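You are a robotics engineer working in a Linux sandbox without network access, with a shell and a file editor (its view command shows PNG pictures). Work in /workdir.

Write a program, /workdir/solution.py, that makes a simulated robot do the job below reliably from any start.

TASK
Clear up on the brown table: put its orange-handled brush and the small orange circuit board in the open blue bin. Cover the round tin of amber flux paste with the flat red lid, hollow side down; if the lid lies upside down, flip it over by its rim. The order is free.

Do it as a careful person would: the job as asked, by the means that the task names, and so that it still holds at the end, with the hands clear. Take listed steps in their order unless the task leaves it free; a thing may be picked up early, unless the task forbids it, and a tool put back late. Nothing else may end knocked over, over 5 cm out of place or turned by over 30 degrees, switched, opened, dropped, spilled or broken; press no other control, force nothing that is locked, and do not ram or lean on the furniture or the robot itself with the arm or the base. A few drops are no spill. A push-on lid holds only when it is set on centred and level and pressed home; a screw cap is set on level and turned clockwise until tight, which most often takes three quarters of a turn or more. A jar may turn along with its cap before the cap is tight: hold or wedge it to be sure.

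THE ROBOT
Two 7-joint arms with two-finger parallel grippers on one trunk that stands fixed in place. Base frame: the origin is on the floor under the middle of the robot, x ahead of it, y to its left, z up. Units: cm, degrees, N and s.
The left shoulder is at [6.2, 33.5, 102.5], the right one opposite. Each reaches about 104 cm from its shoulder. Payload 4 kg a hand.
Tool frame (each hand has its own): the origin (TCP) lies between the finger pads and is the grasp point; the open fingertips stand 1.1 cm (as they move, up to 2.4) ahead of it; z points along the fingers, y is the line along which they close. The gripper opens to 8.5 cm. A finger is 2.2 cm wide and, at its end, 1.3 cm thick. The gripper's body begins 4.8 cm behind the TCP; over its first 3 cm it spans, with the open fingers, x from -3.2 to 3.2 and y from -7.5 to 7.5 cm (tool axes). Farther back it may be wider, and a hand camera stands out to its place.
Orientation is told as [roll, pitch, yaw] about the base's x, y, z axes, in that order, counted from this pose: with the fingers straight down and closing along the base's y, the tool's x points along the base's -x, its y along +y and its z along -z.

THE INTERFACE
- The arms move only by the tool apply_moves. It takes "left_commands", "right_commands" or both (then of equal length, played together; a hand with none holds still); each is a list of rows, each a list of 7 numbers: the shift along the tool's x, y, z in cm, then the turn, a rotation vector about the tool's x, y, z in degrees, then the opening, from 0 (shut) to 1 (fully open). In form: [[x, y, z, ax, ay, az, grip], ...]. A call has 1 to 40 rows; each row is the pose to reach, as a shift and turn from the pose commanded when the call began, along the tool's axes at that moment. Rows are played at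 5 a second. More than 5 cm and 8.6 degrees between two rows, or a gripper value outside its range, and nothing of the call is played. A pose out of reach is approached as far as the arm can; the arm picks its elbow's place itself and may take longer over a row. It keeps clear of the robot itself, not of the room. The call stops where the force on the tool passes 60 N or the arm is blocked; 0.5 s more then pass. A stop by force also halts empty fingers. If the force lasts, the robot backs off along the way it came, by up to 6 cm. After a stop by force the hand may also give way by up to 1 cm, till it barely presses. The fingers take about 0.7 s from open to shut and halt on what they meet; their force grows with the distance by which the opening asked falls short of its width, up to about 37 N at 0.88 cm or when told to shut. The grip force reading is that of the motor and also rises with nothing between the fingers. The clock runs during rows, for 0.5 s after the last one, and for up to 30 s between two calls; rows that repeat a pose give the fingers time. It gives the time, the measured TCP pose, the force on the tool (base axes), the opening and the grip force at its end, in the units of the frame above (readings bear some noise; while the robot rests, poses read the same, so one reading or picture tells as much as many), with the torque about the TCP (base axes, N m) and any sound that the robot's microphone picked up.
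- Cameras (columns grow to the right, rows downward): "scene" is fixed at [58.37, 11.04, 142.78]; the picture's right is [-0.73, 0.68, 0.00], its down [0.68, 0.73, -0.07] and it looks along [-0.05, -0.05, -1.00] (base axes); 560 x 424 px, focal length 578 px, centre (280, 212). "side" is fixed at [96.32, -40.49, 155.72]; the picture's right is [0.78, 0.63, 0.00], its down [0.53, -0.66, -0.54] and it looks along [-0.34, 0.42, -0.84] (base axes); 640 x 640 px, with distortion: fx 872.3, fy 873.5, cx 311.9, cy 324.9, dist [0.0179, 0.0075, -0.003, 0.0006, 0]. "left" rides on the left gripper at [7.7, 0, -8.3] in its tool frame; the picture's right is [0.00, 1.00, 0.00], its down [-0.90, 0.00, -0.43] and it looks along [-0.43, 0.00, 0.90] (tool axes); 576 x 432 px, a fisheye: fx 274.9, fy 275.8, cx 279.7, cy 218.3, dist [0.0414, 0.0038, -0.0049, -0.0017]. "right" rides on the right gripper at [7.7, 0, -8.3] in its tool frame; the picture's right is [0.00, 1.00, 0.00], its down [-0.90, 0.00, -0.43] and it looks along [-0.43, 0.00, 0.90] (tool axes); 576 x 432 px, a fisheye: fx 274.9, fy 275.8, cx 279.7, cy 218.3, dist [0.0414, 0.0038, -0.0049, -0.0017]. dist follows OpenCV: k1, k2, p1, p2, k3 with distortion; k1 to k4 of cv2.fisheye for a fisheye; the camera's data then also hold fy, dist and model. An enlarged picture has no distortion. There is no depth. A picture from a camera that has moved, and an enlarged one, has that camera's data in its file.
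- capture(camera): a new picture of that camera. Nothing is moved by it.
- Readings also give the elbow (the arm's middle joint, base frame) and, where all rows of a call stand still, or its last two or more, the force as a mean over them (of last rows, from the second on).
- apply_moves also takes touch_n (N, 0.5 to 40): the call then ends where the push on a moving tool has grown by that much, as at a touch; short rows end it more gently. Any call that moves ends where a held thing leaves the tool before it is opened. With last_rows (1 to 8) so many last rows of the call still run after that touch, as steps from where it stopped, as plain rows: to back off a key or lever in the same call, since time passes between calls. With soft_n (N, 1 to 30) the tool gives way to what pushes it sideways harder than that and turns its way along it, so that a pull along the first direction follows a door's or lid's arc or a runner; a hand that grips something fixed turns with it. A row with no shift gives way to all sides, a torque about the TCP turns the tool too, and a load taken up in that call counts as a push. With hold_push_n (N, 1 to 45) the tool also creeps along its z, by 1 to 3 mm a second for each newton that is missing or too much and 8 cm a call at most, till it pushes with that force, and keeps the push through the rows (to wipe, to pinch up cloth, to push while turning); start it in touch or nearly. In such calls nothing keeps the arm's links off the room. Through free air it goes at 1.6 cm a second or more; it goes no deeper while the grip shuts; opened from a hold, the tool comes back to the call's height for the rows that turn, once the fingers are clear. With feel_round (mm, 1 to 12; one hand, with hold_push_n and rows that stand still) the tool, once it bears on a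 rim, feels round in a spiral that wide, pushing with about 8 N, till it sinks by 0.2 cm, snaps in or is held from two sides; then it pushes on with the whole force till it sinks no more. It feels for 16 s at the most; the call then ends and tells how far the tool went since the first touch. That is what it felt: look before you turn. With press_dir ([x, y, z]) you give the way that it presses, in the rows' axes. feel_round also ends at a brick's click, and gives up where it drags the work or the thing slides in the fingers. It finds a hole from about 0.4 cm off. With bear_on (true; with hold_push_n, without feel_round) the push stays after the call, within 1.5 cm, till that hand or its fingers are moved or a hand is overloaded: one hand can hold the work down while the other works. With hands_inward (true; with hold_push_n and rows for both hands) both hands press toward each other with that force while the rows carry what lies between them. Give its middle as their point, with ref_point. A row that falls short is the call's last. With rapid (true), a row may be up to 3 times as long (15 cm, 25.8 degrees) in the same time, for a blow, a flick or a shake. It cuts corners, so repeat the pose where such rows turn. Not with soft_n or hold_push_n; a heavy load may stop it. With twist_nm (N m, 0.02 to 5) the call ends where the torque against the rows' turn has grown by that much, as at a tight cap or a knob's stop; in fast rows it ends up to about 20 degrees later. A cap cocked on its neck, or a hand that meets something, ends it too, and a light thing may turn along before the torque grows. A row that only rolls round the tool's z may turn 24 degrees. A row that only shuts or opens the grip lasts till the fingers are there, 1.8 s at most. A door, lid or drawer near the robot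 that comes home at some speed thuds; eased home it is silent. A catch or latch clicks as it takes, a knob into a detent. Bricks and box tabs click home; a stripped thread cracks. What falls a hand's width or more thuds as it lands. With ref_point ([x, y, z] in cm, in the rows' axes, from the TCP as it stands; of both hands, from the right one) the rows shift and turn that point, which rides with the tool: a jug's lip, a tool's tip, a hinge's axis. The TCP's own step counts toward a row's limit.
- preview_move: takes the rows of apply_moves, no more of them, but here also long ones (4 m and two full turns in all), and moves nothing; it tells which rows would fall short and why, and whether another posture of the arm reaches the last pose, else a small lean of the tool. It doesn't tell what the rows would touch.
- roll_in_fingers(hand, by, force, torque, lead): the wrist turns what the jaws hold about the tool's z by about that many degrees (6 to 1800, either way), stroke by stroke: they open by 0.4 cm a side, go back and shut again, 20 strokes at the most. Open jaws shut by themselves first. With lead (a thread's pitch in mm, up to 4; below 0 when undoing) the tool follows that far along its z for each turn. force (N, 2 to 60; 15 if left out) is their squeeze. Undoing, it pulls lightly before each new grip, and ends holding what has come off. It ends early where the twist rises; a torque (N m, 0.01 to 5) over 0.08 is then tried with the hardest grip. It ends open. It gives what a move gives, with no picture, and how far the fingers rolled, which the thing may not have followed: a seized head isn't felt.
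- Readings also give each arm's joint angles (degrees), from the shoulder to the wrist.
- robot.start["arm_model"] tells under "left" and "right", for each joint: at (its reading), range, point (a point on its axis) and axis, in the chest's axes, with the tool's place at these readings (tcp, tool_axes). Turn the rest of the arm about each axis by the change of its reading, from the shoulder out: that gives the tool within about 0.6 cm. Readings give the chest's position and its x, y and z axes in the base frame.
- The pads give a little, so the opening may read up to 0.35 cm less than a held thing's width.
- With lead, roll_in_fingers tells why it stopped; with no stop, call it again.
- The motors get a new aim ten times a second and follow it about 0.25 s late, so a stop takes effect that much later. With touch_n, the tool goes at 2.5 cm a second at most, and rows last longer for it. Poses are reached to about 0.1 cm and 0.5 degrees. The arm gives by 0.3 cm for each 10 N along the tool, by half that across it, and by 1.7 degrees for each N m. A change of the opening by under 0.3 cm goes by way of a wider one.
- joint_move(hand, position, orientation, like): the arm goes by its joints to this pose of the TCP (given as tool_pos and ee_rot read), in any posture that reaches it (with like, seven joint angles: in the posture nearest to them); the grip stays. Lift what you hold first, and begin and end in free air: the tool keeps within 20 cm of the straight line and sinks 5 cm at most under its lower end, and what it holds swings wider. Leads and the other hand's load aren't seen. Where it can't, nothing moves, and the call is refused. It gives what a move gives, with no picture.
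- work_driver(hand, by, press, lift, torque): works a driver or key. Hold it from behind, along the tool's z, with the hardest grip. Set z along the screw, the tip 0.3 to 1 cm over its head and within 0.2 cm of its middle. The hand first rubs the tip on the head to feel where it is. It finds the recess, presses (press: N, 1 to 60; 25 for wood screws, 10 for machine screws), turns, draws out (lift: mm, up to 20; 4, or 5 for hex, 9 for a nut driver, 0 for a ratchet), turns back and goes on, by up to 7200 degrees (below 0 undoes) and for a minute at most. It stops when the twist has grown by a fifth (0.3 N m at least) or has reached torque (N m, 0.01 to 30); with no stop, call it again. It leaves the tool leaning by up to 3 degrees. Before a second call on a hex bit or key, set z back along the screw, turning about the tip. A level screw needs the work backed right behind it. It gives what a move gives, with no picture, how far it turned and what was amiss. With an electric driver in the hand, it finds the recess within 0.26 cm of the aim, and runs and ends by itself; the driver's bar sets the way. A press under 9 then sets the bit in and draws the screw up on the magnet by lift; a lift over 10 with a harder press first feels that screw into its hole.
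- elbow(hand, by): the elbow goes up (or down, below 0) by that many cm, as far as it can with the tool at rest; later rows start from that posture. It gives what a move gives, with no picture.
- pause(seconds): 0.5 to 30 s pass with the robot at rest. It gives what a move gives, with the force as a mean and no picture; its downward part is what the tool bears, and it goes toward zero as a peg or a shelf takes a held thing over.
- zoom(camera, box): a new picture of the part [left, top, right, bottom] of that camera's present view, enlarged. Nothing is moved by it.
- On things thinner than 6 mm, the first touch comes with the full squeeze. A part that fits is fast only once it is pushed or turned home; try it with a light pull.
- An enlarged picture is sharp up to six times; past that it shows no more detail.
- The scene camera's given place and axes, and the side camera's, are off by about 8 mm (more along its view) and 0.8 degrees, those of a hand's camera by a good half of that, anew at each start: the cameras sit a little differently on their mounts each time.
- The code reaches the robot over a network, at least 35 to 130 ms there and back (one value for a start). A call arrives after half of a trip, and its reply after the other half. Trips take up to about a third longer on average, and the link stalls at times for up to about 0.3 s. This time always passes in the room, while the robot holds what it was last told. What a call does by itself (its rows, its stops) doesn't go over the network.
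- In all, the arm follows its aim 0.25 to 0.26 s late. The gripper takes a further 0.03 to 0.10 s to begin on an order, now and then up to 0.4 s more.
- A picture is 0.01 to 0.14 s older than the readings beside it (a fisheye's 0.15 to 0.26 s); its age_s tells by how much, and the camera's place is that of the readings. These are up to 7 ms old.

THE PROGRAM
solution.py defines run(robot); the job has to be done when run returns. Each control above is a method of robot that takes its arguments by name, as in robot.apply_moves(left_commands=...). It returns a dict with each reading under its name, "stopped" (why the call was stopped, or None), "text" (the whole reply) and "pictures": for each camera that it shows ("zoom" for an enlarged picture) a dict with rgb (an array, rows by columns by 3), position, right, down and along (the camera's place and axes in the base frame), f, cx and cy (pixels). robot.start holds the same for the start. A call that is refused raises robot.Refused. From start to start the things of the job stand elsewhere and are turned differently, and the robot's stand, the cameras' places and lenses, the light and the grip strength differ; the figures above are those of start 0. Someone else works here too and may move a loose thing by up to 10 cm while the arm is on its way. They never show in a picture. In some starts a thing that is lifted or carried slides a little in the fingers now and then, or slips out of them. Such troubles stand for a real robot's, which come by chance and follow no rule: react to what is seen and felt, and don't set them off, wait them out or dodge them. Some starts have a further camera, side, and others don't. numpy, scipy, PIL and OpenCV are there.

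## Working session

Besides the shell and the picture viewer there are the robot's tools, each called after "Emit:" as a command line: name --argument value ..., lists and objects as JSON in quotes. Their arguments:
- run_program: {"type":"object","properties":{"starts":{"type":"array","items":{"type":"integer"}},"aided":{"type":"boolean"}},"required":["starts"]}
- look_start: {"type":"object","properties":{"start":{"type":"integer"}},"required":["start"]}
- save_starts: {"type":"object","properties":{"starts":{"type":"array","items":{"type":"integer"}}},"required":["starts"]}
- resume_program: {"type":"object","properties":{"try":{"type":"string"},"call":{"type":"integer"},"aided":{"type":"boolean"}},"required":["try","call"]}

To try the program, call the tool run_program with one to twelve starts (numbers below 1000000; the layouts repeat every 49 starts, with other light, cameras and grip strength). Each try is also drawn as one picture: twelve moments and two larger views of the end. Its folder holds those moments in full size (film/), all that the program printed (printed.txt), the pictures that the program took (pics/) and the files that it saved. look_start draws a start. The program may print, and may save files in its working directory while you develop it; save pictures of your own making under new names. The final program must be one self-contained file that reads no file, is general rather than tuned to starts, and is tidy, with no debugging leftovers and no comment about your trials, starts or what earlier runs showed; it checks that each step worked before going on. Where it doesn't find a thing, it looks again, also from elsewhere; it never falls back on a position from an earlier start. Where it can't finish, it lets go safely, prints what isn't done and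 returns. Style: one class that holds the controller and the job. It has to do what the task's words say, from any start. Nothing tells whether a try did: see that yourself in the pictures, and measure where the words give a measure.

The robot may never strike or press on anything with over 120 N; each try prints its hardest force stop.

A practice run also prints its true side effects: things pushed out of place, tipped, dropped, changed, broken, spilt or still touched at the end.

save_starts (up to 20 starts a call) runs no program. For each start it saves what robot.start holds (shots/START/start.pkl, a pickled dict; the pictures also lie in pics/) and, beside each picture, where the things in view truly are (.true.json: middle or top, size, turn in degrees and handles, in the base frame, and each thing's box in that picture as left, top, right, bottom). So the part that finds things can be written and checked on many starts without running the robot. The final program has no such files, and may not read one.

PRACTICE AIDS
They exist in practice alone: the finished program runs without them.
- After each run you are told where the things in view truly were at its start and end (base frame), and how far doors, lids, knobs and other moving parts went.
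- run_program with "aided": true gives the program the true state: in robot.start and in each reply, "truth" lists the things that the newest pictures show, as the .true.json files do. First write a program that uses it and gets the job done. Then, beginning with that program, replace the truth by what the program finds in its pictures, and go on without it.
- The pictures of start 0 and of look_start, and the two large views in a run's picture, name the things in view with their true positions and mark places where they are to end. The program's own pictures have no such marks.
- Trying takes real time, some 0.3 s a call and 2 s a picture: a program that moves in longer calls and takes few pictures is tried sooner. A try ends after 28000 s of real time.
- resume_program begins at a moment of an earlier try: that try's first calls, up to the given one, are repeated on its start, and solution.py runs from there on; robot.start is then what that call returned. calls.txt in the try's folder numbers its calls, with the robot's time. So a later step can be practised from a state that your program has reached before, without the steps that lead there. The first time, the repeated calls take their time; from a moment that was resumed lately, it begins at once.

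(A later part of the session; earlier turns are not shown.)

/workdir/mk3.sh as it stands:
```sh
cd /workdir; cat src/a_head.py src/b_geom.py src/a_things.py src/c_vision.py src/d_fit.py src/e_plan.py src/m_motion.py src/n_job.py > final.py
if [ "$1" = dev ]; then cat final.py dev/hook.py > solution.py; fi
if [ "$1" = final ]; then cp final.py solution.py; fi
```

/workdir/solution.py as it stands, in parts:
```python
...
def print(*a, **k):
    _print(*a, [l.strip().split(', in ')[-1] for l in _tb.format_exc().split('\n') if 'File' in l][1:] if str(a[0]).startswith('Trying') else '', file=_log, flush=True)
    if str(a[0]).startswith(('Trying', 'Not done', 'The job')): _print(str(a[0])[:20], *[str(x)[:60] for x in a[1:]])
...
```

Emit:
run_program --starts '[493,497,469,470,471,472]' --aided true

```text
start 493: the program ran to its end; ended at 243 s after 143 calls; force stops 0; side effects: none; picture: runs/060_start493/film.png
truly, at the start (base frame, cm): flat brush middle [54.1, 2.7, 38.5], turned 16.0 degrees; parts bin middle [67.1, 21.4, 44.2], turned 81.0 degrees; audio board middle [59.1, -7.6, 38.7], turned -98.0 degrees; lid middle [63.5, 18.5, 46.5], turned -99.0 degrees; tin of flux paste middle [69.5, -2.6, 38.8], turned 85.0 degrees; fan rotor middle [61.3, -38.0, 39.4], turned to -0.0 degrees (shut 0.0, open 360.0); piece of sleeving middle [49.7, -5.4, 38.3]; fan head middle [68.5, -40.5, 37.3], turned to -0.0 degrees (shut 0.0, open 25.0); brass lug middle [54.5, -1.2, 38.1], turned -89.0 degrees
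truly, at the end (base frame, cm): flat brush middle [67.0, 21.3, 38.9], turned -8.0 degrees; parts bin middle [67.1, 21.4, 44.2], turned 81.0 degrees; audio board middle [65.4, 21.7, 40.1], turned -128.0 degrees; lid middle [69.8, -2.6, 39.8], turned 121.0 degrees; tin of flux paste middle [69.5, -2.6, 38.8], turned 85.0 degrees; piece of sleeving middle [49.7, -5.4, 38.3]; fan rotor middle [61.3, -38.0, 39.4], turned to -0.0 degrees (shut 0.0, open 360.0); brass lug middle [54.5, -1.2, 38.1], turned -89.0 degrees
truly, parts that move: fan rotor turns from 0 (shut) to 360 (open) degrees: -0 at the start, -0 to -0 on the way, -0 at the end; fan head turns from 0 (shut) to 25 (open) degrees: -0 at the start, -0 to -0 on the way, -0 at the end
The job is done.

start 497: the program ran to its end; ended at 454 s after 272 calls; force stops 0; side effects: none; picture: runs/060_start497/film.png
truly, at the start (base frame, cm): flat brush middle [54.1, -7.3, 38.5], turned 16.0 degrees; parts bin middle [74.6, 9.3, 44.2], turned 169.0 degrees; audio board middle [77.8, -18.8, 38.7], turned 82.0 degrees; lid middle [54.5, 7.3, 39.9], turned -112.0 degrees; tin of flux paste middle [55.8, 1.9, 38.8], turned -29.0 degrees; piece of sleeving middle [49.7, -15.4, 38.3]; brass lug middle [54.5, -11.2, 38.1], turned -89.0 degrees; screw middle [47.2, -7.4, 38.3], turned -170.0 degrees; fan rotor middle [61.3, -48.0, 39.4], turned to -0.0 degrees (shut 0.0, open 360.0)
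truly, at the end (base frame, cm): flat brush middle [75.5, 9.3, 38.9], turned -88.0 degrees; parts bin middle [74.6, 9.3, 44.2], turned 169.0 degrees; audio board middle [78.1, 13.8, 39.7], turned 4.0 degrees; lid middle [55.8, 2.0, 39.8], turned -126.0 degrees; tin of flux paste middle [55.8, 1.9, 38.8], turned -29.0 degrees; piece of sleeving middle [49.7, -15.4, 38.3]; brass lug middle [54.5, -11.2, 38.1], turned -89.0 degrees; screw middle [47.2, -7.4, 38.3], turned -170.0 degrees
truly, parts that move: fan rotor turns from 0 (shut) to 360 (open) degrees: -0 at the start, -0 to -0 on the way, -0 at the end; fan head turns from 0 (shut) to 25 (open) degrees: -0 at the start, -0 to -0 on the way, -0 at the end; small pliers handle turns from 0 (shut) to 30 (open) degrees: 0 at the start, 0 to 0 on the way, 0 at the end
Trying again: the board has been moved
The job is done.

start 469: the program ran to its end; ended at 302 s after 172 calls; force stops 0; side effects: none; picture: runs/060_start469/film.png
truly, at the start (base frame, cm): flat brush middle [49.1, 2.7, 38.5], turned 16.0 degrees; parts bin middle [64.3, 21.4, 44.2], turned 74.0 degrees; audio board middle [40.7, 14.3, 38.7], turned -153.0 degrees; lid middle [57.5, 19.2, 46.7], turned -106.0 degrees; tin of flux paste middle [62.9, -5.1, 38.8], turned -115.0 degrees; piece of sleeving middle [44.7, -5.4, 38.3]; brass lug middle [49.5, -1.2, 38.1], turned -89.0 degrees; fan rotor middle [56.3, -38.0, 39.4], turned to -0.0 degrees (shut 0.0, open 360.0)
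truly, at the end (base frame, cm): flat brush middle [64.3, 21.4, 38.9], turned -17.0 degrees; parts bin middle [64.3, 21.4, 44.2], turned 74.0 degrees; audio board middle [65.9, 21.0, 40.2], turned -77.0 degrees; lid middle [62.1, -5.0, 39.8], turned -167.0 degrees; tin of flux paste middle [62.9, -5.1, 38.8], turned -115.0 degrees; fan rotor middle [56.3, -38.0, 39.4], turned to -0.0 degrees (shut 0.0, open 360.0); piece of sleeving middle [44.7, -5.4, 38.3]; brass lug middle [49.5, -1.2, 38.1], turned -89.0 degrees
truly, parts that move: fan rotor turns from 0 (shut) to 360 (open) degrees: -0 at the start, -0 to -0 on the way, -0 at the end; fan head turns from 0 (shut) to 25 (open) degrees: -0 at the start, -0 to -0 on the way, -0 at the end
Trying again: the left hand did not arrive (None)
Trying again: the board has been moved
The job is done.

start 470: the program ran to its end; ended at 321 s after 182 calls; force stops 0; side effects: none; picture: runs/060_start470/film.png
truly, at the start (base frame, cm): flat brush middle [49.1, -2.3, 38.5], turned 16.0 degrees; parts bin middle [68.5, 12.5, 44.2], turned 0.0 degrees; audio board middle [51.0, 9.0, 38.7], turned -85.0 degrees; lid middle [51.6, 12.6, 39.6], turned -90.0 degrees; tin of flux paste middle [65.4, -5.6, 38.8], turned 76.0 degrees; screw middle [42.2, -2.3, 38.3], turned -170.0 degrees
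truly, at the end (base frame, cm): flat brush middle [67.5, 12.7, 38.9], turned -75.0 degrees; parts bin middle [68.5, 12.5, 44.2], turned 0.0 degrees; audio board middle [68.6, 10.8, 40.2], turned -151.0 degrees; lid middle [65.4, -5.5, 39.8], turned 180.0 degrees; tin of flux paste middle [65.4, -5.6, 38.8], turned 76.0 degrees; piece of sleeving middle [44.7, -10.4, 38.3]; brass lug middle [49.5, -6.2, 38.1], turned -89.0 degrees; fan rotor middle [56.3, -43.0, 39.4], turned to -0.0 degrees (shut 0.0, open 360.0)
truly, parts that move: fan rotor turns from 0 (shut) to 360 (open) degrees: -0 at the start, -0 to -0 on the way, -0 at the end; fan head turns from 0 (shut) to 25 (open) degrees: -0 at the start, -0 to -0 on the way, -0 at the end
The job is done.

start 471: the program ran to its end; ended at 371 s after 212 calls; force stops 0; side effects: none; picture: runs/060_start471/film.png
truly, at the start (base frame, cm): flat brush middle [49.1, 2.7, 38.5], turned 16.0 degrees; parts bin middle [68.9, 13.8, 44.2], turned 5.0 degrees; audio board middle [50.9, 18.6, 38.7], turned 12.0 degrees; lid middle [52.6, 21.1, 39.6], turned -85.0 degrees; tin of flux paste middle [65.6, -5.1, 38.8], turned -67.0 degrees; piece of sleeving middle [44.7, -5.4, 38.3]; brass lug middle [49.5, -1.2, 38.1], turned -89.0 degrees; fan rotor middle [56.3, -38.0, 39.4], turned to -0.0 degrees (shut 0.0, open 360.0); fan head middle [63.5, -40.5, 37.3], turned to -0.0 degrees (shut 0.0, open 25.0)
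truly, at the end (base frame, cm): flat brush middle [68.0, 13.4, 38.9], turned -70.0 degrees; parts bin middle [68.9, 13.8, 44.2], turned 5.0 degrees; audio board middle [69.1, 12.5, 40.1], turned 34.0 degrees; lid middle [65.5, -5.0, 39.8], turned 174.0 degrees; tin of flux paste middle [65.6, -5.1, 38.8], turned -67.0 degrees; fan rotor middle [56.3, -38.0, 39.4], turned to -0.0 degrees (shut 0.0, open 360.0); piece of sleeving middle [44.7, -5.4, 38.3]; brass lug middle [49.5, -1.2, 38.1], turned -89.0 degrees
truly, parts that move: fan rotor turns from 0 (shut) to 360 (open) degrees: -0 at the start, -0 to -0 on the way, -0 at the end; fan head turns from 0 (shut) to 25 (open) degrees: -0 at the start, -0 to -0 on the way, -0 at the end
Trying again: the brush has left the fingers
Trying again: the board has left the fingers
Trying again: the board has left the fingers
The job is done.

start 472: the program ran to its end; ended at 313 s after 167 calls; force stops 0; side effects: none; picture: runs/060_start472/film.png
truly, at the start (base frame, cm): flat brush middle [54.1, -2.3, 38.5], turned 16.0 degrees; parts bin middle [70.0, 17.9, 44.2], turned 87.0 degrees; audio board middle [60.1, -7.5, 38.7], turned -89.0 degrees; lid middle [67.7, 18.0, 39.2], turned 149.0 degrees; tin of flux paste middle [73.5, -4.1, 38.8], turned 93.0 degrees; piece of sleeving middle [49.7, -10.4, 38.3]; brass lug middle [54.5, -6.2, 38.1], turned -89.0 degrees
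truly, at the end (base frame, cm): flat brush middle [70.0, 18.6, 38.9], turned 12.0 degrees; parts bin middle [70.0, 17.8, 44.2], turned 86.0 degrees; audio board middle [68.3, 17.8, 40.1], turned -64.0 degrees; lid middle [73.8, -4.0, 39.8], turned 89.0 degrees; tin of flux paste middle [73.5, -4.1, 38.8], turned 93.0 degrees; piece of sleeving middle [49.7, -10.4, 38.3]; brass lug middle [54.5, -6.2, 38.1], turned -89.0 degrees; screw middle [47.2, -2.4, 38.3], turned -170.0 degrees
truly, parts that move: fan rotor turns from 0 (shut) to 360 (open) degrees: -0 at the start, -0 to -0 on the way, -0 at the end; small pliers handle turns from 0 (shut) to 30 (open) degrees: 0 at the start, 0 to 0 on the way, 0 at the end; fan head turns from 0 (shut) to 25 (open) degrees: -0 at the start, -0 to -0 on the way, -0 at the end
The job is done.
```

```bash
cd /workdir && grep -B6 -A6 'did not arrive' runs/060_start469/log.txt | cut -c1-420; echo; grep -E 'lower|fetch|Trying' runs/060_start497/log.txt | cut -c1-150
```

```text
#21 t20 fetch lid ['8.3 l T', '8.3 l T', '9.1 l T'] 
#29 t38 glance v4 bi li bo br ti 
#30 t44 pinch left tool [56.8 17.2 55.4 y164 t134] in thing [-8.51  0.    2.61] [ 0.24  0.   -0.97] LOOSE 
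#32 t48   feel False short [ 0.03  0.01 -0.01] 
#34 t51   felt [-0.02 -0.08 -0.08] w 1.24 
#35 t53   short 0.9 cm 0.6 deg [ -29.   125.9 -113.4   58.9   86.    83.8  175.4] ['left hand out of reach, approached as far as the arm can: row 7 (row 7: joint 2, 7 at its end (1 is at the shoulder); short by 0.6 cm and 1.0 degrees)'] 
Trying again: the left hand did not arrive (None) ['begin_next', 'fetch', 'fetch', 'lift_out', 'must_move', 'must_move']
#41 t59 load v5 True moved 0.36 cm 2.9 deg [59.2 20.9 63.0 y75 t58] (e0.03,0.13,0.17 t58) w 1.24 
#44 t61 glance v6 bi bo br ti 
#51 t71 load v7 True moved 0.15 cm 0.6 deg [63.0 -5.1 55.0 y12 t1] (e0.02,-0.03,0.12 t1) w 1.24 
#54 t72 glance v8 bi bo br ti 
#54 t72 lower lid [63.0 -5.1 40.0 y12 t0] tool [54.7 -6.7 42.7 y102 t169] 
#57 t86   feel True short [-0.05  0.06  0.46] 

#21 t20 fetch brush ['11.2 l T', '11.9 l T', '12.0 l T'] 
#44 t71 lower brush [75.6 9.0 39.9 y-87 t16] tool [74.9 11.7 43.2 y-91 t165] 
#61 t102 fetch board ['42.4 r T', '43.0 r T', '43.1 r T'] 
#84 t143 lower board [63.2 -11.0 38.0 y140 t0] tool [62.8 -10.5 40.3 y-40 t153] 
#100 t174 fetch board ['16.7 l T', '17.4 l T', '18.3 l T'] 
Trying again: the board has been moved ['begin_next', 'fetch', 'fetch']
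#119 t208 fetch board ['21.9 l T', '24.1 l T', '27.5 l T'] 
#139 t244 lower board [76.5 13.5 39.7 y108 t16] tool [76.3 12.5 41.8 y-79 t152] 
#154 t270 fetch lid ['3.0 l H', '3.1 l H', '3.2 l H'] 
#213 t354 lower lid [50.8 6.5 39.9 y60 t0] tool [48.9 12.4 42.4 y-121 t167] 
#228 t383 fetch lid ['0.6 l T', '1.1 l T', '1.2 l T'] 
#255 t420 lower lid [55.8 2.0 39.9 y54 t0] tool [51.9 4.8 42.2 y-126 t166] 
```

View /workdir/runs/060_start493/film.png

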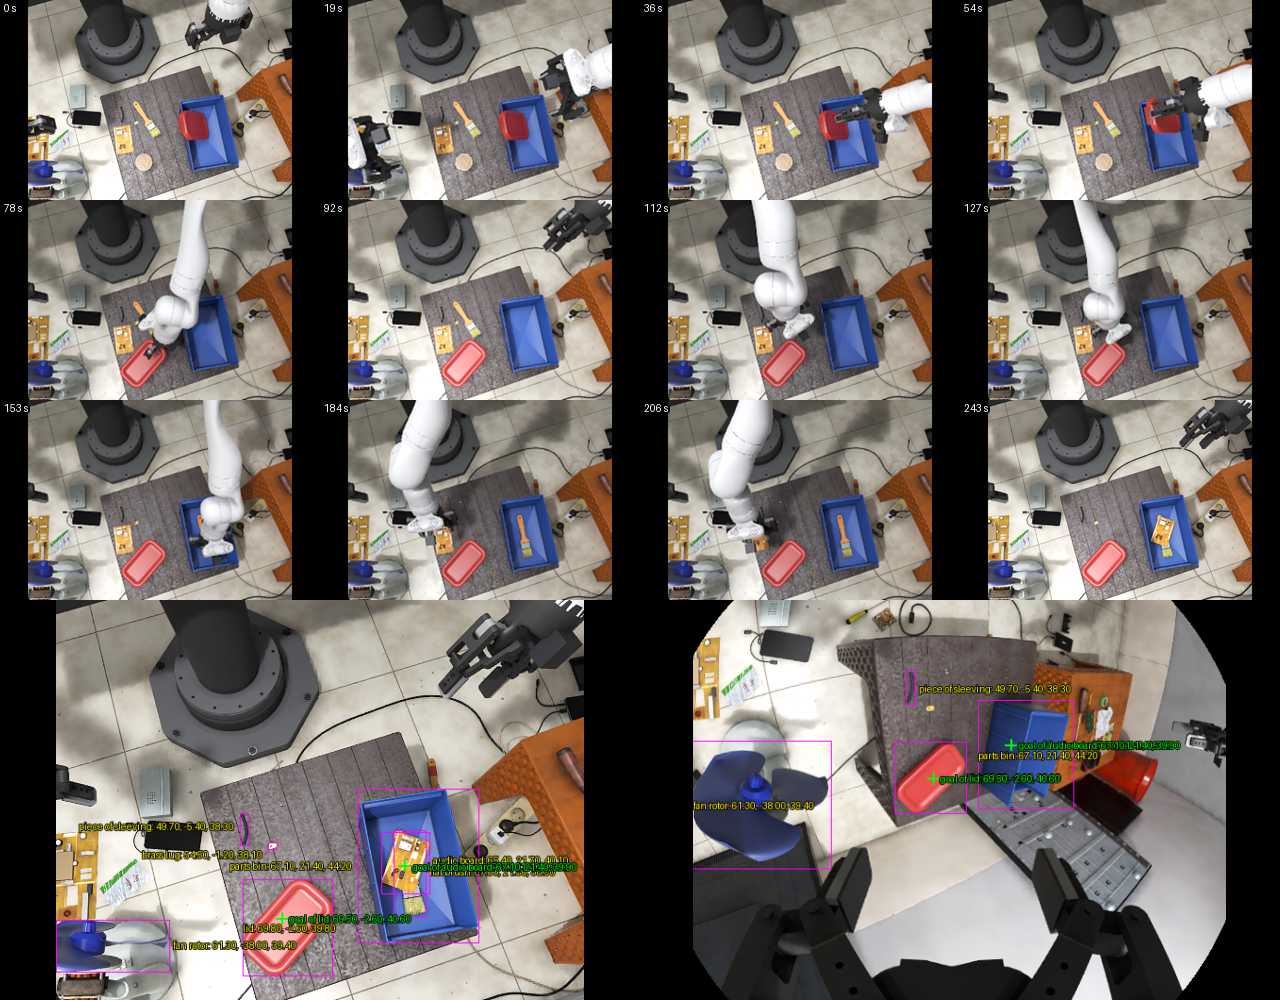

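```bash
cd /workdir && cp -r src src_060 && sh mk3.sh final && cp solution.py solution_060.py && md5sum solution.py && wc -l solution.py && awk 'length>120' solution.py | wc -l && grep -nE 'truth|open\(|pickle|imwrite|start [0-9]|trial|earlier run|debug|TODO' solution.py; grep -n 'print(' solution.py; python3 - <<'EOF'
import ast,re
s=open('solution.py').read(); t=ast.parse(s)
names=[n.name for n in ast.walk(t) if isinstance(n,(ast.FunctionDef,ast.ClassDef))]
names+=[x.id for n in t.body if isinstance(n,ast.Assign) for tg in n.targets for x in ast.walk(tg) if isinstance(x,ast.Name)]
print('unused:',[n for n in names if len(re.findall(r'\b'+n+r'\b',s))<2])
print('classes:',[n.name for n in t.body if isinstance(n,ast.ClassDef)])
EOF
grep -n '#' solution.py | grep -v -- '-----' | cut -c1-160
```

```text
c3c0cb6f6014b81b82fc00a48ace6789  solution.py
1747 solution.py
0
1741:                print("Trying again:", trouble)
1743:        print("Not done: " + "; ".join(self.undone()) if self.undone() else "The job is done.")
unused: ['run', '__init__']
classes: ['TableJob']
23:# The robot.
31:# Where a low table in front of the robot is first looked for.
34:CLEARANCE = 2.5             # hands and loads pass so high over the bin
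35:APPROACH = 2.5              # the last stretch toward a grasp runs along the fingers
36:LOOKING_DISTANCE = 12.0     # a hand looks at a held lid from so far back
37:RELEASE_GAP = 0.9           # the fingers open so much wider than a flat thing to let it go
38:GOOD_MATCH = 0.54           # a flat thing is taken as found from this match with its shape on
39:MOST_MISSES = 3             # after so many failed grasps a thing is dragged to another place
40:MOST_SEARCHES = 11          # after so many vain looks for the lid the job goes on without it
292:# The lid's frame lies in the middle of its body: x along it, z out of its top. Its top has a raised ring round a
293:# sunk panel; its hollow side has a thin skirt, and at each end a tab on which it stands.
303:# The bin's frame lies in the middle of its foot, with the low wall toward -y. Boxes are (middle, half size).
313:# Flat things have their frame on the table under their middle, x along them (the brush: toward its bristles).
317:              "tin": [(0, yaw, (3, 1.25, 0.8)) for yaw in (0, 45, 90, 135)]}       # x of the middle, yaw, half size
686:        if name == "board":     # pale and dark parts stand on it
736:        contrast -= contrast.sum(0) / np.maximum(free.sum(0), 60)       # the joints between the table's planks
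847:        self.things = {}                    # flat things on the table, by name
848:        self.clutter = np.zeros((0, 3))     # points on the small things that are to stay as they are
849:        self.stowed = {}                    # what was put in the bin, with its pose in the bin's frame
850:        self.released = {}                  # what has left a hand and is unseen or astray: its pose in the bin, or None
851:        self.misses = {name: [] for name in self.grasps}        # where the fingers have failed to take each thing
852:        self.known_lid = None               # the lid's pose as last seen from close by or laid down
853:        self.lid_searches = 0               # how often in a row the lid has not been found
854:        self.covered_tin = None             # where the tin was when the lid went over it
855:        self.vanished_tin = None            # where the tin was when it went out of sight under the hovering lid
856:        self.load = None                    # what a hand holds: name, hand, grasp, and "place" in the tool frame
1063:        if self.lid is not None:        # a highlight on the lid may look orange
1094:                self.things[name] = place @ pose(0.5 * Z)       # so that the fingers clear what it lies on
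1237:        least = -0.01 - 0.08 * min(self.troubles, 3)        # the models are a little larger than the things
1517:        self.misses[name].append(backed(landing, -2)[:3, 3])        # it counts as a miss till the pinch has worked
1611:                if same_place(tin, self.vanished_tin):      # gone twice from the same place: the lid's shadow hides it
1694:        least = -0.6 if self.tin_is_covered() else 0.1      # what just touches the laid lid can be lifted out aside
```

Emit:
run_program --starts '[500,501,502,503,504,505]'

```text
start 500: the program ran to its end; ended at 317 s after 173 calls; force stops 0; side effects: none; picture: runs/061_start500/film.png
truly, at the start (base frame, cm): flat brush middle [54.1, -2.3, 38.5], turned 16.0 degrees; parts bin middle [71.6, 16.0, 44.2], turned 173.0 degrees; audio board middle [59.7, -12.3, 38.7], turned -108.0 degrees; lid middle [54.7, 8.7, 39.1], turned -90.0 degrees; tin of flux paste middle [75.7, -13.9, 38.8], turned -117.0 degrees; piece of sleeving middle [49.7, -10.4, 38.3]; brass lug middle [54.5, -6.2, 38.1], turned -89.0 degrees; screw middle [47.2, -2.4, 38.3], turned -170.0 degrees; fan rotor middle [61.3, -43.0, 39.4], turned to -0.0 degrees (shut 0.0, open 360.0)
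truly, at the end (base frame, cm): flat brush middle [72.4, 16.1, 39.2], turned -99.0 degrees; parts bin middle [71.6, 16.0, 44.2], turned 173.0 degrees; audio board middle [72.0, 19.0, 39.1], turned -98.0 degrees; lid middle [75.6, -13.8, 39.6], turned 72.0 degrees; tin of flux paste middle [75.7, -13.9, 38.8], turned -117.0 degrees; piece of sleeving middle [49.7, -10.4, 38.3]; brass lug middle [54.5, -6.2, 38.1], turned -89.0 degrees; screw middle [47.2, -2.3, 38.3], turned -170.0 degrees
truly, parts that move: fan rotor turns from 0 (shut) to 360 (open) degrees: -0 at the start, -0 to -0 on the way, -0 at the end; fan head turns from 0 (shut) to 25 (open) degrees: -0 at the start, -0 to -0 on the way, -0 at the end; small pliers handle turns from 0 (shut) to 30 (open) degrees: 0 at the start, 0 to 0 on the way, 0 at the end
The job is done.

start 501: the program ran to its end; ended at 428 s after 226 calls; force stops 0; side effects: none; picture: runs/061_start501/film.png
truly, at the start (base frame, cm): flat brush middle [49.1, -2.3, 38.5], turned 16.0 degrees; parts bin middle [54.4, 15.8, 44.2], turned -69.0 degrees; audio board middle [55.1, -7.5, 38.7], turned -89.0 degrees; lid middle [59.8, 13.4, 47.0], turned -90.0 degrees; tin of flux paste middle [71.3, -12.4, 38.8], turned 90.0 degrees; screw middle [42.2, -2.4, 38.3], turned -170.0 degrees
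truly, at the end (base frame, cm): flat brush middle [53.5, 14.8, 38.9], turned 5.0 degrees; parts bin middle [54.3, 16.0, 44.2], turned -69.0 degrees; audio board middle [51.3, 15.0, 40.1], turned -111.0 degrees; lid middle [71.5, -12.3, 39.6], turned -91.0 degrees; tin of flux paste middle [71.3, -12.4, 38.8], turned 90.0 degrees; piece of sleeving middle [44.7, -10.4, 38.3]; brass lug middle [49.5, -6.2, 38.1], turned -89.0 degrees; fan rotor middle [56.3, -43.0, 39.4], turned to -0.0 degrees (shut 0.0, open 360.0)
truly, parts that move: fan rotor turns from 0 (shut) to 360 (open) degrees: -0 at the start, -0 to -0 on the way, -0 at the end; fan head turns from 0 (shut) to 25 (open) degrees: -0 at the start, -0 to -0 on the way, -0 at the end; small pliers handle turns from 0 (shut) to 30 (open) degrees: 0 at the start, 0 to 0 on the way, 0 at the end
Trying again: the lid has left the fingers
Trying again: the lid has left the fingers
Trying again: the brush has left the fingers
The job is done.

start 502: the program ran to its end; ended at 311 s after 166 calls; force stops 0; side effects: none; picture: runs/061_start502/film.png
truly, at the start (base frame, cm): flat brush middle [49.1, 2.7, 38.5], turned 16.0 degrees; parts bin middle [68.5, 17.5, 44.2], turned 0.0 degrees; audio board middle [55.1, -2.5, 38.7], turned -89.0 degrees; lid middle [51.1, 17.5, 38.8], turned -90.0 degrees; tin of flux paste middle [68.5, -0.4, 38.8], turned -173.0 degrees; piece of sleeving middle [44.7, -5.4, 38.3]; brass lug middle [49.5, -1.2, 38.1], turned -89.0 degrees; fan rotor middle [56.3, -38.0, 39.4], turned to -0.0 degrees (shut 0.0, open 360.0); screw middle [42.2, 2.6, 38.3], turned -170.0 degrees
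truly, at the end (base frame, cm): flat brush middle [68.4, 17.6, 38.9], turned -73.0 degrees; parts bin middle [68.5, 17.5, 44.2], turned 0.0 degrees; audio board middle [69.3, 14.5, 40.2], turned -90.0 degrees; lid middle [68.0, -1.0, 39.8], turned -180.0 degrees; tin of flux paste middle [68.5, -0.4, 38.8], turned -173.0 degrees; fan rotor middle [56.3, -38.0, 39.4], turned to -0.0 degrees (shut 0.0, open 360.0); piece of sleeving middle [44.7, -5.4, 38.3]; brass lug middle [49.5, -1.2, 38.1], turned -89.0 degrees
truly, parts that move: fan rotor turns from 0 (shut) to 360 (open) degrees: -0 at the start, -0 to -0 on the way, -0 at the end; fan head turns from 0 (shut) to 25 (open) degrees: -0 at the start, -0 to -0 on the way, -0 at the end
The job is done.

start 503: the program ran to its end; ended at 284 s after 165 calls; force stops 0; side effects: none; picture: runs/061_start503/film.png
truly, at the start (base frame, cm): flat brush middle [49.1, -2.3, 38.5], turned 16.0 degrees; parts bin middle [52.0, 17.6, 44.2], turned -104.0 degrees; audio board middle [55.1, -7.5, 38.7], turned -89.0 degrees; lid middle [59.6, 12.2, 51.2], turned -93.0 degrees; tin of flux paste middle [70.0, -5.1, 38.8], turned -126.0 degrees; piece of sleeving middle [44.7, -10.4, 38.3]; brass lug middle [49.5, -6.2, 38.1], turned -89.0 degrees; screw middle [42.2, -2.4, 38.3], turned -170.0 degrees; fan rotor middle [56.3, -43.0, 39.4], turned to -0.0 degrees (shut 0.0, open 360.0)
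truly, at the end (base frame, cm): flat brush middle [51.9, 17.7, 38.9], turned -13.0 degrees; parts bin middle [52.0, 17.6, 44.2], turned -104.0 degrees; audio board middle [51.9, 17.4, 40.1], turned -74.0 degrees; lid middle [70.1, -5.2, 39.8], turned -114.0 degrees; tin of flux paste middle [70.0, -5.1, 38.8], turned -126.0 degrees; piece of sleeving middle [44.7, -10.4, 38.3]; brass lug middle [49.5, -6.2, 38.1], turned -89.0 degrees; fan rotor middle [56.3, -43.0, 39.4], turned to -0.0 degrees (shut 0.0, open 360.0); screw middle [42.2, -2.4, 38.3], turned -170.0 degrees
truly, parts that move: fan rotor turns from 0 (shut) to 360 (open) degrees: -0 at the start, -0 to -0 on the way, -0 at the end; fan head turns from 0 (shut) to 25 (open) degrees: -0 at the start, -0 to -0 on the way, -0 at the end; small pliers handle turns from 0 (shut) to 30 (open) degrees: 0 at the start, 0 to 0 on the way, 0 at the end
Trying again: the brush has been moved
The job is done.

start 504: the program ran to its end; ended at 296 s after 170 calls; force stops 0; side effects: none; picture: runs/061_start504/film.png
truly, at the start (base frame, cm): flat brush middle [49.1, -2.3, 38.5], turned 16.0 degrees; parts bin middle [63.2, 16.7, 44.2], turned -116.0 degrees; audio board middle [60.4, -13.8, 38.7], turned -84.0 degrees; lid middle [65.1, 15.5, 39.2], turned -35.0 degrees; tin of flux paste middle [66.8, -4.5, 38.8], turned 76.0 degrees
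truly, at the end (base frame, cm): flat brush middle [62.8, 16.7, 38.9], turned -26.0 degrees; parts bin middle [63.1, 16.6, 44.2], turned -115.0 degrees; audio board middle [60.7, 19.0, 40.1], turned -85.0 degrees; lid middle [67.0, -4.5, 39.8], turned -30.0 degrees; tin of flux paste middle [66.8, -4.5, 38.8], turned 76.0 degrees; piece of sleeving middle [44.7, -10.4, 38.3]; brass lug middle [49.5, -6.2, 38.1], turned -89.0 degrees; fan rotor middle [56.3, -43.0, 39.4], turned to -0.0 degrees (shut 0.0, open 360.0)
truly, parts that move: fan rotor turns from 0 (shut) to 360 (open) degrees: -0 at the start, -0 to -0 on the way, -0 at the end; small pliers handle turns from 0 (shut) to 30 (open) degrees: 0 at the start, 0 to 0 on the way, 0 at the end; fan head turns from 0 (shut) to 25 (open) degrees: -0 at the start, -0 to -0 on the way, -0 at the end
The job is done.

start 505: the program ran to its end; ended at 431 s after 240 calls; force stops 0; side effects: none; picture: runs/061_start505/film.png
truly, at the start (base frame, cm): flat brush middle [59.1, -2.3, 38.5], turned 16.0 degrees; parts bin middle [78.5, 12.5, 44.2], turned 0.0 degrees; audio board middle [61.7, 9.2, 38.7], turned 58.0 degrees; lid middle [62.6, 11.0, 39.5], turned -73.0 degrees; tin of flux paste middle [67.7, -14.3, 38.8], turned -171.0 degrees
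truly, at the end (base frame, cm): flat brush middle [79.3, 11.2, 38.9], turned -75.0 degrees; parts bin middle [78.5, 12.5, 44.2], turned 0.0 degrees; audio board middle [81.2, 15.4, 39.7], turned 15.0 degrees; lid middle [67.7, -14.2, 39.8], turned 3.0 degrees; tin of flux paste middle [67.7, -14.3, 38.8], turned -171.0 degrees; piece of sleeving middle [54.7, -10.4, 38.3]; brass lug middle [59.5, -6.2, 38.1], turned -89.0 degrees; screw middle [52.2, -2.4, 38.3], turned -170.0 degrees
truly, parts that move: fan rotor turns from 0 (shut) to 360 (open) degrees: -0 at the start, -0 to -0 on the way, -0 at the end; fan head turns from 0 (shut) to 25 (open) degrees: -0 at the start, -0 to -0 on the way, -0 at the end
Trying again: the brush has left the fingers
Trying again: the brush has left the fingers
Trying again: the brush has left the fingers
Trying again: the board has left the fingers
The job is done.
```

Emit:
run_program --starts '[506,507,508,509,510,511]'

```text
start 506: the program ran to its end; ended at 721 s after 387 calls; force stops 0; side effects: none; picture: runs/062_start506/film.png
truly, at the start (base frame, cm): flat brush middle [49.1, -7.3, 38.5], turned 16.0 degrees; parts bin middle [70.8, 7.6, 44.2], turned 177.0 degrees; audio board middle [48.1, 3.5, 38.7], turned 172.0 degrees; lid middle [50.4, 5.8, 39.7], turned -86.0 degrees; tin of flux paste middle [63.6, -10.9, 38.8], turned -78.0 degrees; piece of sleeving middle [44.7, -15.4, 38.3]; brass lug middle [49.5, -11.2, 38.1], turned -89.0 degrees; fan rotor middle [56.3, -48.0, 39.4], turned to -0.0 degrees (shut 0.0, open 360.0)
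truly, at the end (base frame, cm): flat brush middle [71.2, 9.0, 38.9], turned 117.0 degrees; parts bin middle [70.8, 7.6, 44.2], turned 177.0 degrees; audio board middle [70.9, 7.6, 40.1], turned -137.0 degrees; lid middle [63.7, -10.9, 39.8], turned 169.0 degrees; tin of flux paste middle [63.6, -10.9, 38.8], turned -77.0 degrees; piece of sleeving middle [44.7, -15.4, 38.3]; brass lug middle [49.5, -11.2, 38.1], turned -89.0 degrees; screw middle [42.2, -7.4, 38.3], turned -170.0 degrees
truly, parts that move: fan rotor turns from 0 (shut) to 360 (open) degrees: -0 at the start, -0 to -0 on the way, -0 at the end; fan head turns from 0 (shut) to 25 (open) degrees: -0 at the start, -0 to -0 on the way, -0 at the end
Trying again: the brush has left the fingers
Trying again: the lid has left the fingers
Trying again: the board has left the fingers
Trying again: the board has left the fingers
Trying again: the board has left the fingers
Trying again: the board has left the fingers
The job is done.

start 507: the program ran to its end; ended at 248 s after 139 calls; force stops 0; side effects: none; picture: runs/062_start507/film.png
truly, at the start (base frame, cm): flat brush middle [49.1, -2.3, 38.5], turned 16.0 degrees; parts bin middle [65.6, 15.3, 44.2], turned -92.0 degrees; audio board middle [45.6, 12.2, 38.7], turned 67.0 degrees; lid middle [59.4, 13.0, 46.1], turned -92.0 degrees; tin of flux paste middle [71.9, -10.6, 38.8], turned -94.0 degrees; piece of sleeving middle [44.7, -10.4, 38.3]; brass lug middle [49.5, -6.2, 38.1], turned -89.0 degrees
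truly, at the end (base frame, cm): flat brush middle [65.5, 15.3, 38.9], turned -1.0 degrees; parts bin middle [65.6, 15.3, 44.2], turned -92.0 degrees; audio board middle [64.4, 15.1, 40.1], turned 59.0 degrees; lid middle [71.9, -10.6, 39.6], turned 149.0 degrees; tin of flux paste middle [71.9, -10.6, 38.8], turned -94.0 degrees; piece of sleeving middle [44.7, -10.4, 38.3]; brass lug middle [49.5, -6.2, 38.1], turned -89.0 degrees; fan rotor middle [56.3, -43.0, 39.4], turned to -0.0 degrees (shut 0.0, open 360.0)
truly, parts that move: fan rotor turns from 0 (shut) to 360 (open) degrees: -0 at the start, -0 to -0 on the way, -0 at the end; fan head turns from 0 (shut) to 25 (open) degrees: -0 at the start, -0 to -0 on the way, -0 at the end
The job is done.

start 508: the program ran to its end; ended at 348 s after 200 calls; force stops 0; side effects: none; picture: runs/062_start508/film.png
truly, at the start (base frame, cm): flat brush middle [49.1, -7.3, 38.5], turned 16.0 degrees; parts bin middle [61.5, 5.9, 44.2], turned 89.0 degrees; audio board middle [55.1, -12.5, 38.7], turned -89.0 degrees; lid middle [60.0, 6.8, 45.6], turned -90.0 degrees; tin of flux paste middle [67.1, -19.3, 38.8], turned -5.0 degrees; piece of sleeving middle [44.7, -15.4, 38.3]; brass lug middle [49.5, -11.2, 38.1], turned -89.0 degrees; fan rotor middle [56.3, -48.0, 39.4], turned to -0.0 degrees (shut 0.0, open 360.0)
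truly, at the end (base frame, cm): flat brush middle [61.2, 5.7, 38.9], turned -2.0 degrees; parts bin middle [61.5, 5.9, 44.2], turned 89.0 degrees; audio board middle [60.1, 5.7, 40.1], turned -62.0 degrees; lid middle [67.4, -19.2, 39.6], turned 65.0 degrees; tin of flux paste middle [67.1, -19.3, 38.8], turned -5.0 degrees; piece of sleeving middle [44.7, -15.4, 38.3]; brass lug middle [49.3, -11.3, 38.1], turned -89.0 degrees; screw middle [42.2, -7.3, 38.3], turned -170.0 degrees
truly, parts that move: fan rotor turns from 0 (shut) to 360 (open) degrees: -0 at the start, -0 to -0 on the way, -0 at the end; fan head turns from 0 (shut) to 25 (open) degrees: -0 at the start, -0 to -0 on the way, -0 at the end
Trying again: the lid has left the fingers
The job is done.

start 509: the program ran to its end; ended at 260 s after 146 calls; force stops 0; side effects: none; picture: runs/062_start509/film.png
truly, at the start (base frame, cm): flat brush middle [49.1, -2.3, 38.5], turned 16.0 degrees; parts bin middle [64.7, 12.4, 44.2], turned 89.0 degrees; audio board middle [55.1, -7.5, 38.7], turned -89.0 degrees; lid middle [59.3, 12.5, 51.3], turned -90.0 degrees; tin of flux paste middle [72.8, -7.7, 38.8], turned 88.0 degrees; brass lug middle [49.5, -6.2, 38.1], turned -89.0 degrees; piece of sleeving middle [44.7, -10.4, 38.3]; fan rotor middle [56.3, -43.0, 39.4], turned to -0.0 degrees (shut 0.0, open 360.0)
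truly, at the end (base frame, cm): flat brush middle [64.8, 13.2, 38.9], turned 14.0 degrees; parts bin middle [64.7, 12.4, 44.2], turned 89.0 degrees; audio board middle [63.3, 12.2, 40.1], turned -62.0 degrees; lid middle [72.9, -7.8, 39.8], turned -89.0 degrees; tin of flux paste middle [72.8, -7.7, 38.8], turned 88.0 degrees; piece of sleeving middle [44.7, -10.4, 38.3]; brass lug middle [49.5, -6.2, 38.1], turned -89.0 degrees; fan rotor middle [56.3, -43.0, 39.4], turned to -0.0 degrees (shut 0.0, open 360.0); screw middle [42.2, -2.3, 38.3], turned -170.0 degrees
truly, parts that move: fan rotor turns from 0 (shut) to 360 (open) degrees: -0 at the start, -0 to -0 on the way, -0 at the end; fan head turns from 0 (shut) to 25 (open) degrees: -0 at the start, -0 to -0 on the way, -0 at the end
The job is done.

start 510: the program ran to its end; ended at 353 s after 190 calls; force stops 0; side effects: none; picture: runs/062_start510/film.png
truly, at the start (base frame, cm): flat brush middle [54.1, 2.7, 38.5], turned 16.0 degrees; parts bin middle [73.5, 17.5, 44.2], turned 0.0 degrees; audio board middle [58.7, 13.2, 38.7], turned -75.0 degrees; lid middle [53.8, 18.1, 39.4], turned -114.0 degrees; tin of flux paste middle [68.7, -2.0, 38.8], turned 45.0 degrees; piece of sleeving middle [49.7, -5.4, 38.3]; brass lug middle [54.5, -1.2, 38.1], turned -89.0 degrees
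truly, at the end (base frame, cm): flat brush middle [73.4, 16.1, 38.9], turned -60.0 degrees; parts bin middle [73.5, 17.5, 44.2], turned 0.0 degrees; audio board middle [73.4, 15.9, 40.1], turned 45.0 degrees; lid middle [68.7, -1.9, 39.8], turned 163.0 degrees; tin of flux paste middle [68.7, -2.0, 38.8], turned 45.0 degrees; piece of sleeving middle [49.7, -5.4, 38.3]; fan rotor middle [61.3, -38.0, 39.4], turned to -0.0 degrees (shut 0.0, open 360.0); brass lug middle [54.5, -1.2, 38.1], turned -89.0 degrees
truly, parts that move: fan rotor turns from 0 (shut) to 360 (open) degrees: -0 at the start, -0 to -0 on the way, -0 at the end; fan head turns from 0 (shut) to 25 (open) degrees: -0 at the start, -0 to -0 on the way, -0 at the end
Trying again: the brush has been moved
The job is done.

start 511: the program ran to its end; ended at 394 s after 223 calls; force stops 0; side effects: none; picture: runs/062_start511/film.png
truly, at the start (base frame, cm): flat brush middle [49.1, -2.3, 38.5], turned 16.0 degrees; parts bin middle [58.3, 16.5, 44.2], turned -107.0 degrees; audio board middle [59.5, -13.5, 38.7], turned 101.0 degrees; lid middle [59.1, 13.0, 46.6], turned -87.0 degrees; tin of flux paste middle [69.9, -9.5, 38.8], turned -85.0 degrees; brass lug middle [49.5, -6.2, 38.1], turned -89.0 degrees; piece of sleeving middle [44.7, -10.4, 38.3]; screw middle [42.2, -2.3, 38.3], turned -170.0 degrees; fan rotor middle [56.3, -43.0, 39.4], turned to -0.0 degrees (shut 0.0, open 360.0); fan head middle [63.5, -45.5, 37.3], turned to -0.0 degrees (shut 0.0, open 25.0)
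truly, at the end (base frame, cm): flat brush middle [58.3, 16.4, 38.9], turned -16.0 degrees; parts bin middle [58.3, 16.5, 44.2], turned -107.0 degrees; audio board middle [55.2, 18.4, 40.1], turned 103.0 degrees; lid middle [70.5, -9.3, 39.8], turned 126.0 degrees; tin of flux paste middle [69.9, -9.5, 38.8], turned -85.0 degrees; piece of sleeving middle [44.7, -10.3, 38.3]; brass lug middle [49.5, -6.2, 38.1], turned -89.0 degrees; fan rotor middle [56.3, -43.0, 39.4], turned to -0.0 degrees (shut 0.0, open 360.0); screw middle [42.2, -2.3, 38.3], turned -170.0 degrees
truly, parts that move: fan rotor turns from 0 (shut) to 360 (open) degrees: -0 at the start, -0 to -0 on the way, -0 at the end; fan head turns from 0 (shut) to 25 (open) degrees: -0 at the start, -0 to -0 on the way, -0 at the end
Trying again: the board has left the fingers
Trying again: the board has left the fingers
Trying again: the board has left the fingers
Trying again: the board has left the fingers
The job is done.
```

```bash
cd /workdir && ls runs/061_start500/film | tail -4 && python3 - <<'EOF'
from PIL import Image, ImageDraw
import glob
rs=sorted(glob.glob('runs/06[12]_start*'))
W,H=400,330
out=Image.new('RGB',(W*4,H*3))
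for i,r in enumerate(rs):
    f=sorted(glob.glob(r+'/film/*'))
    f=[x for x in f if 'end' not in x.split('/')[-1]] or f
    im=Image.open(f[-1]).convert('RGB'); w,h=im.size
    im=im.crop((int(w*.2),int(h*.2),int(w*.92),h)).resize((W,H),Image.LANCZOS)
    ImageDraw.Draw(im).text((5,5),r[-3:]+' '+f[-1].split('/')[-1],fill=(255,255,0))
    out.paste(im,(i%4*W,i//4*H))
out.save('v1.png')
EOF
```

```text
08_189s.png
09_224s.png
10_271s.png
11_317s.png
```

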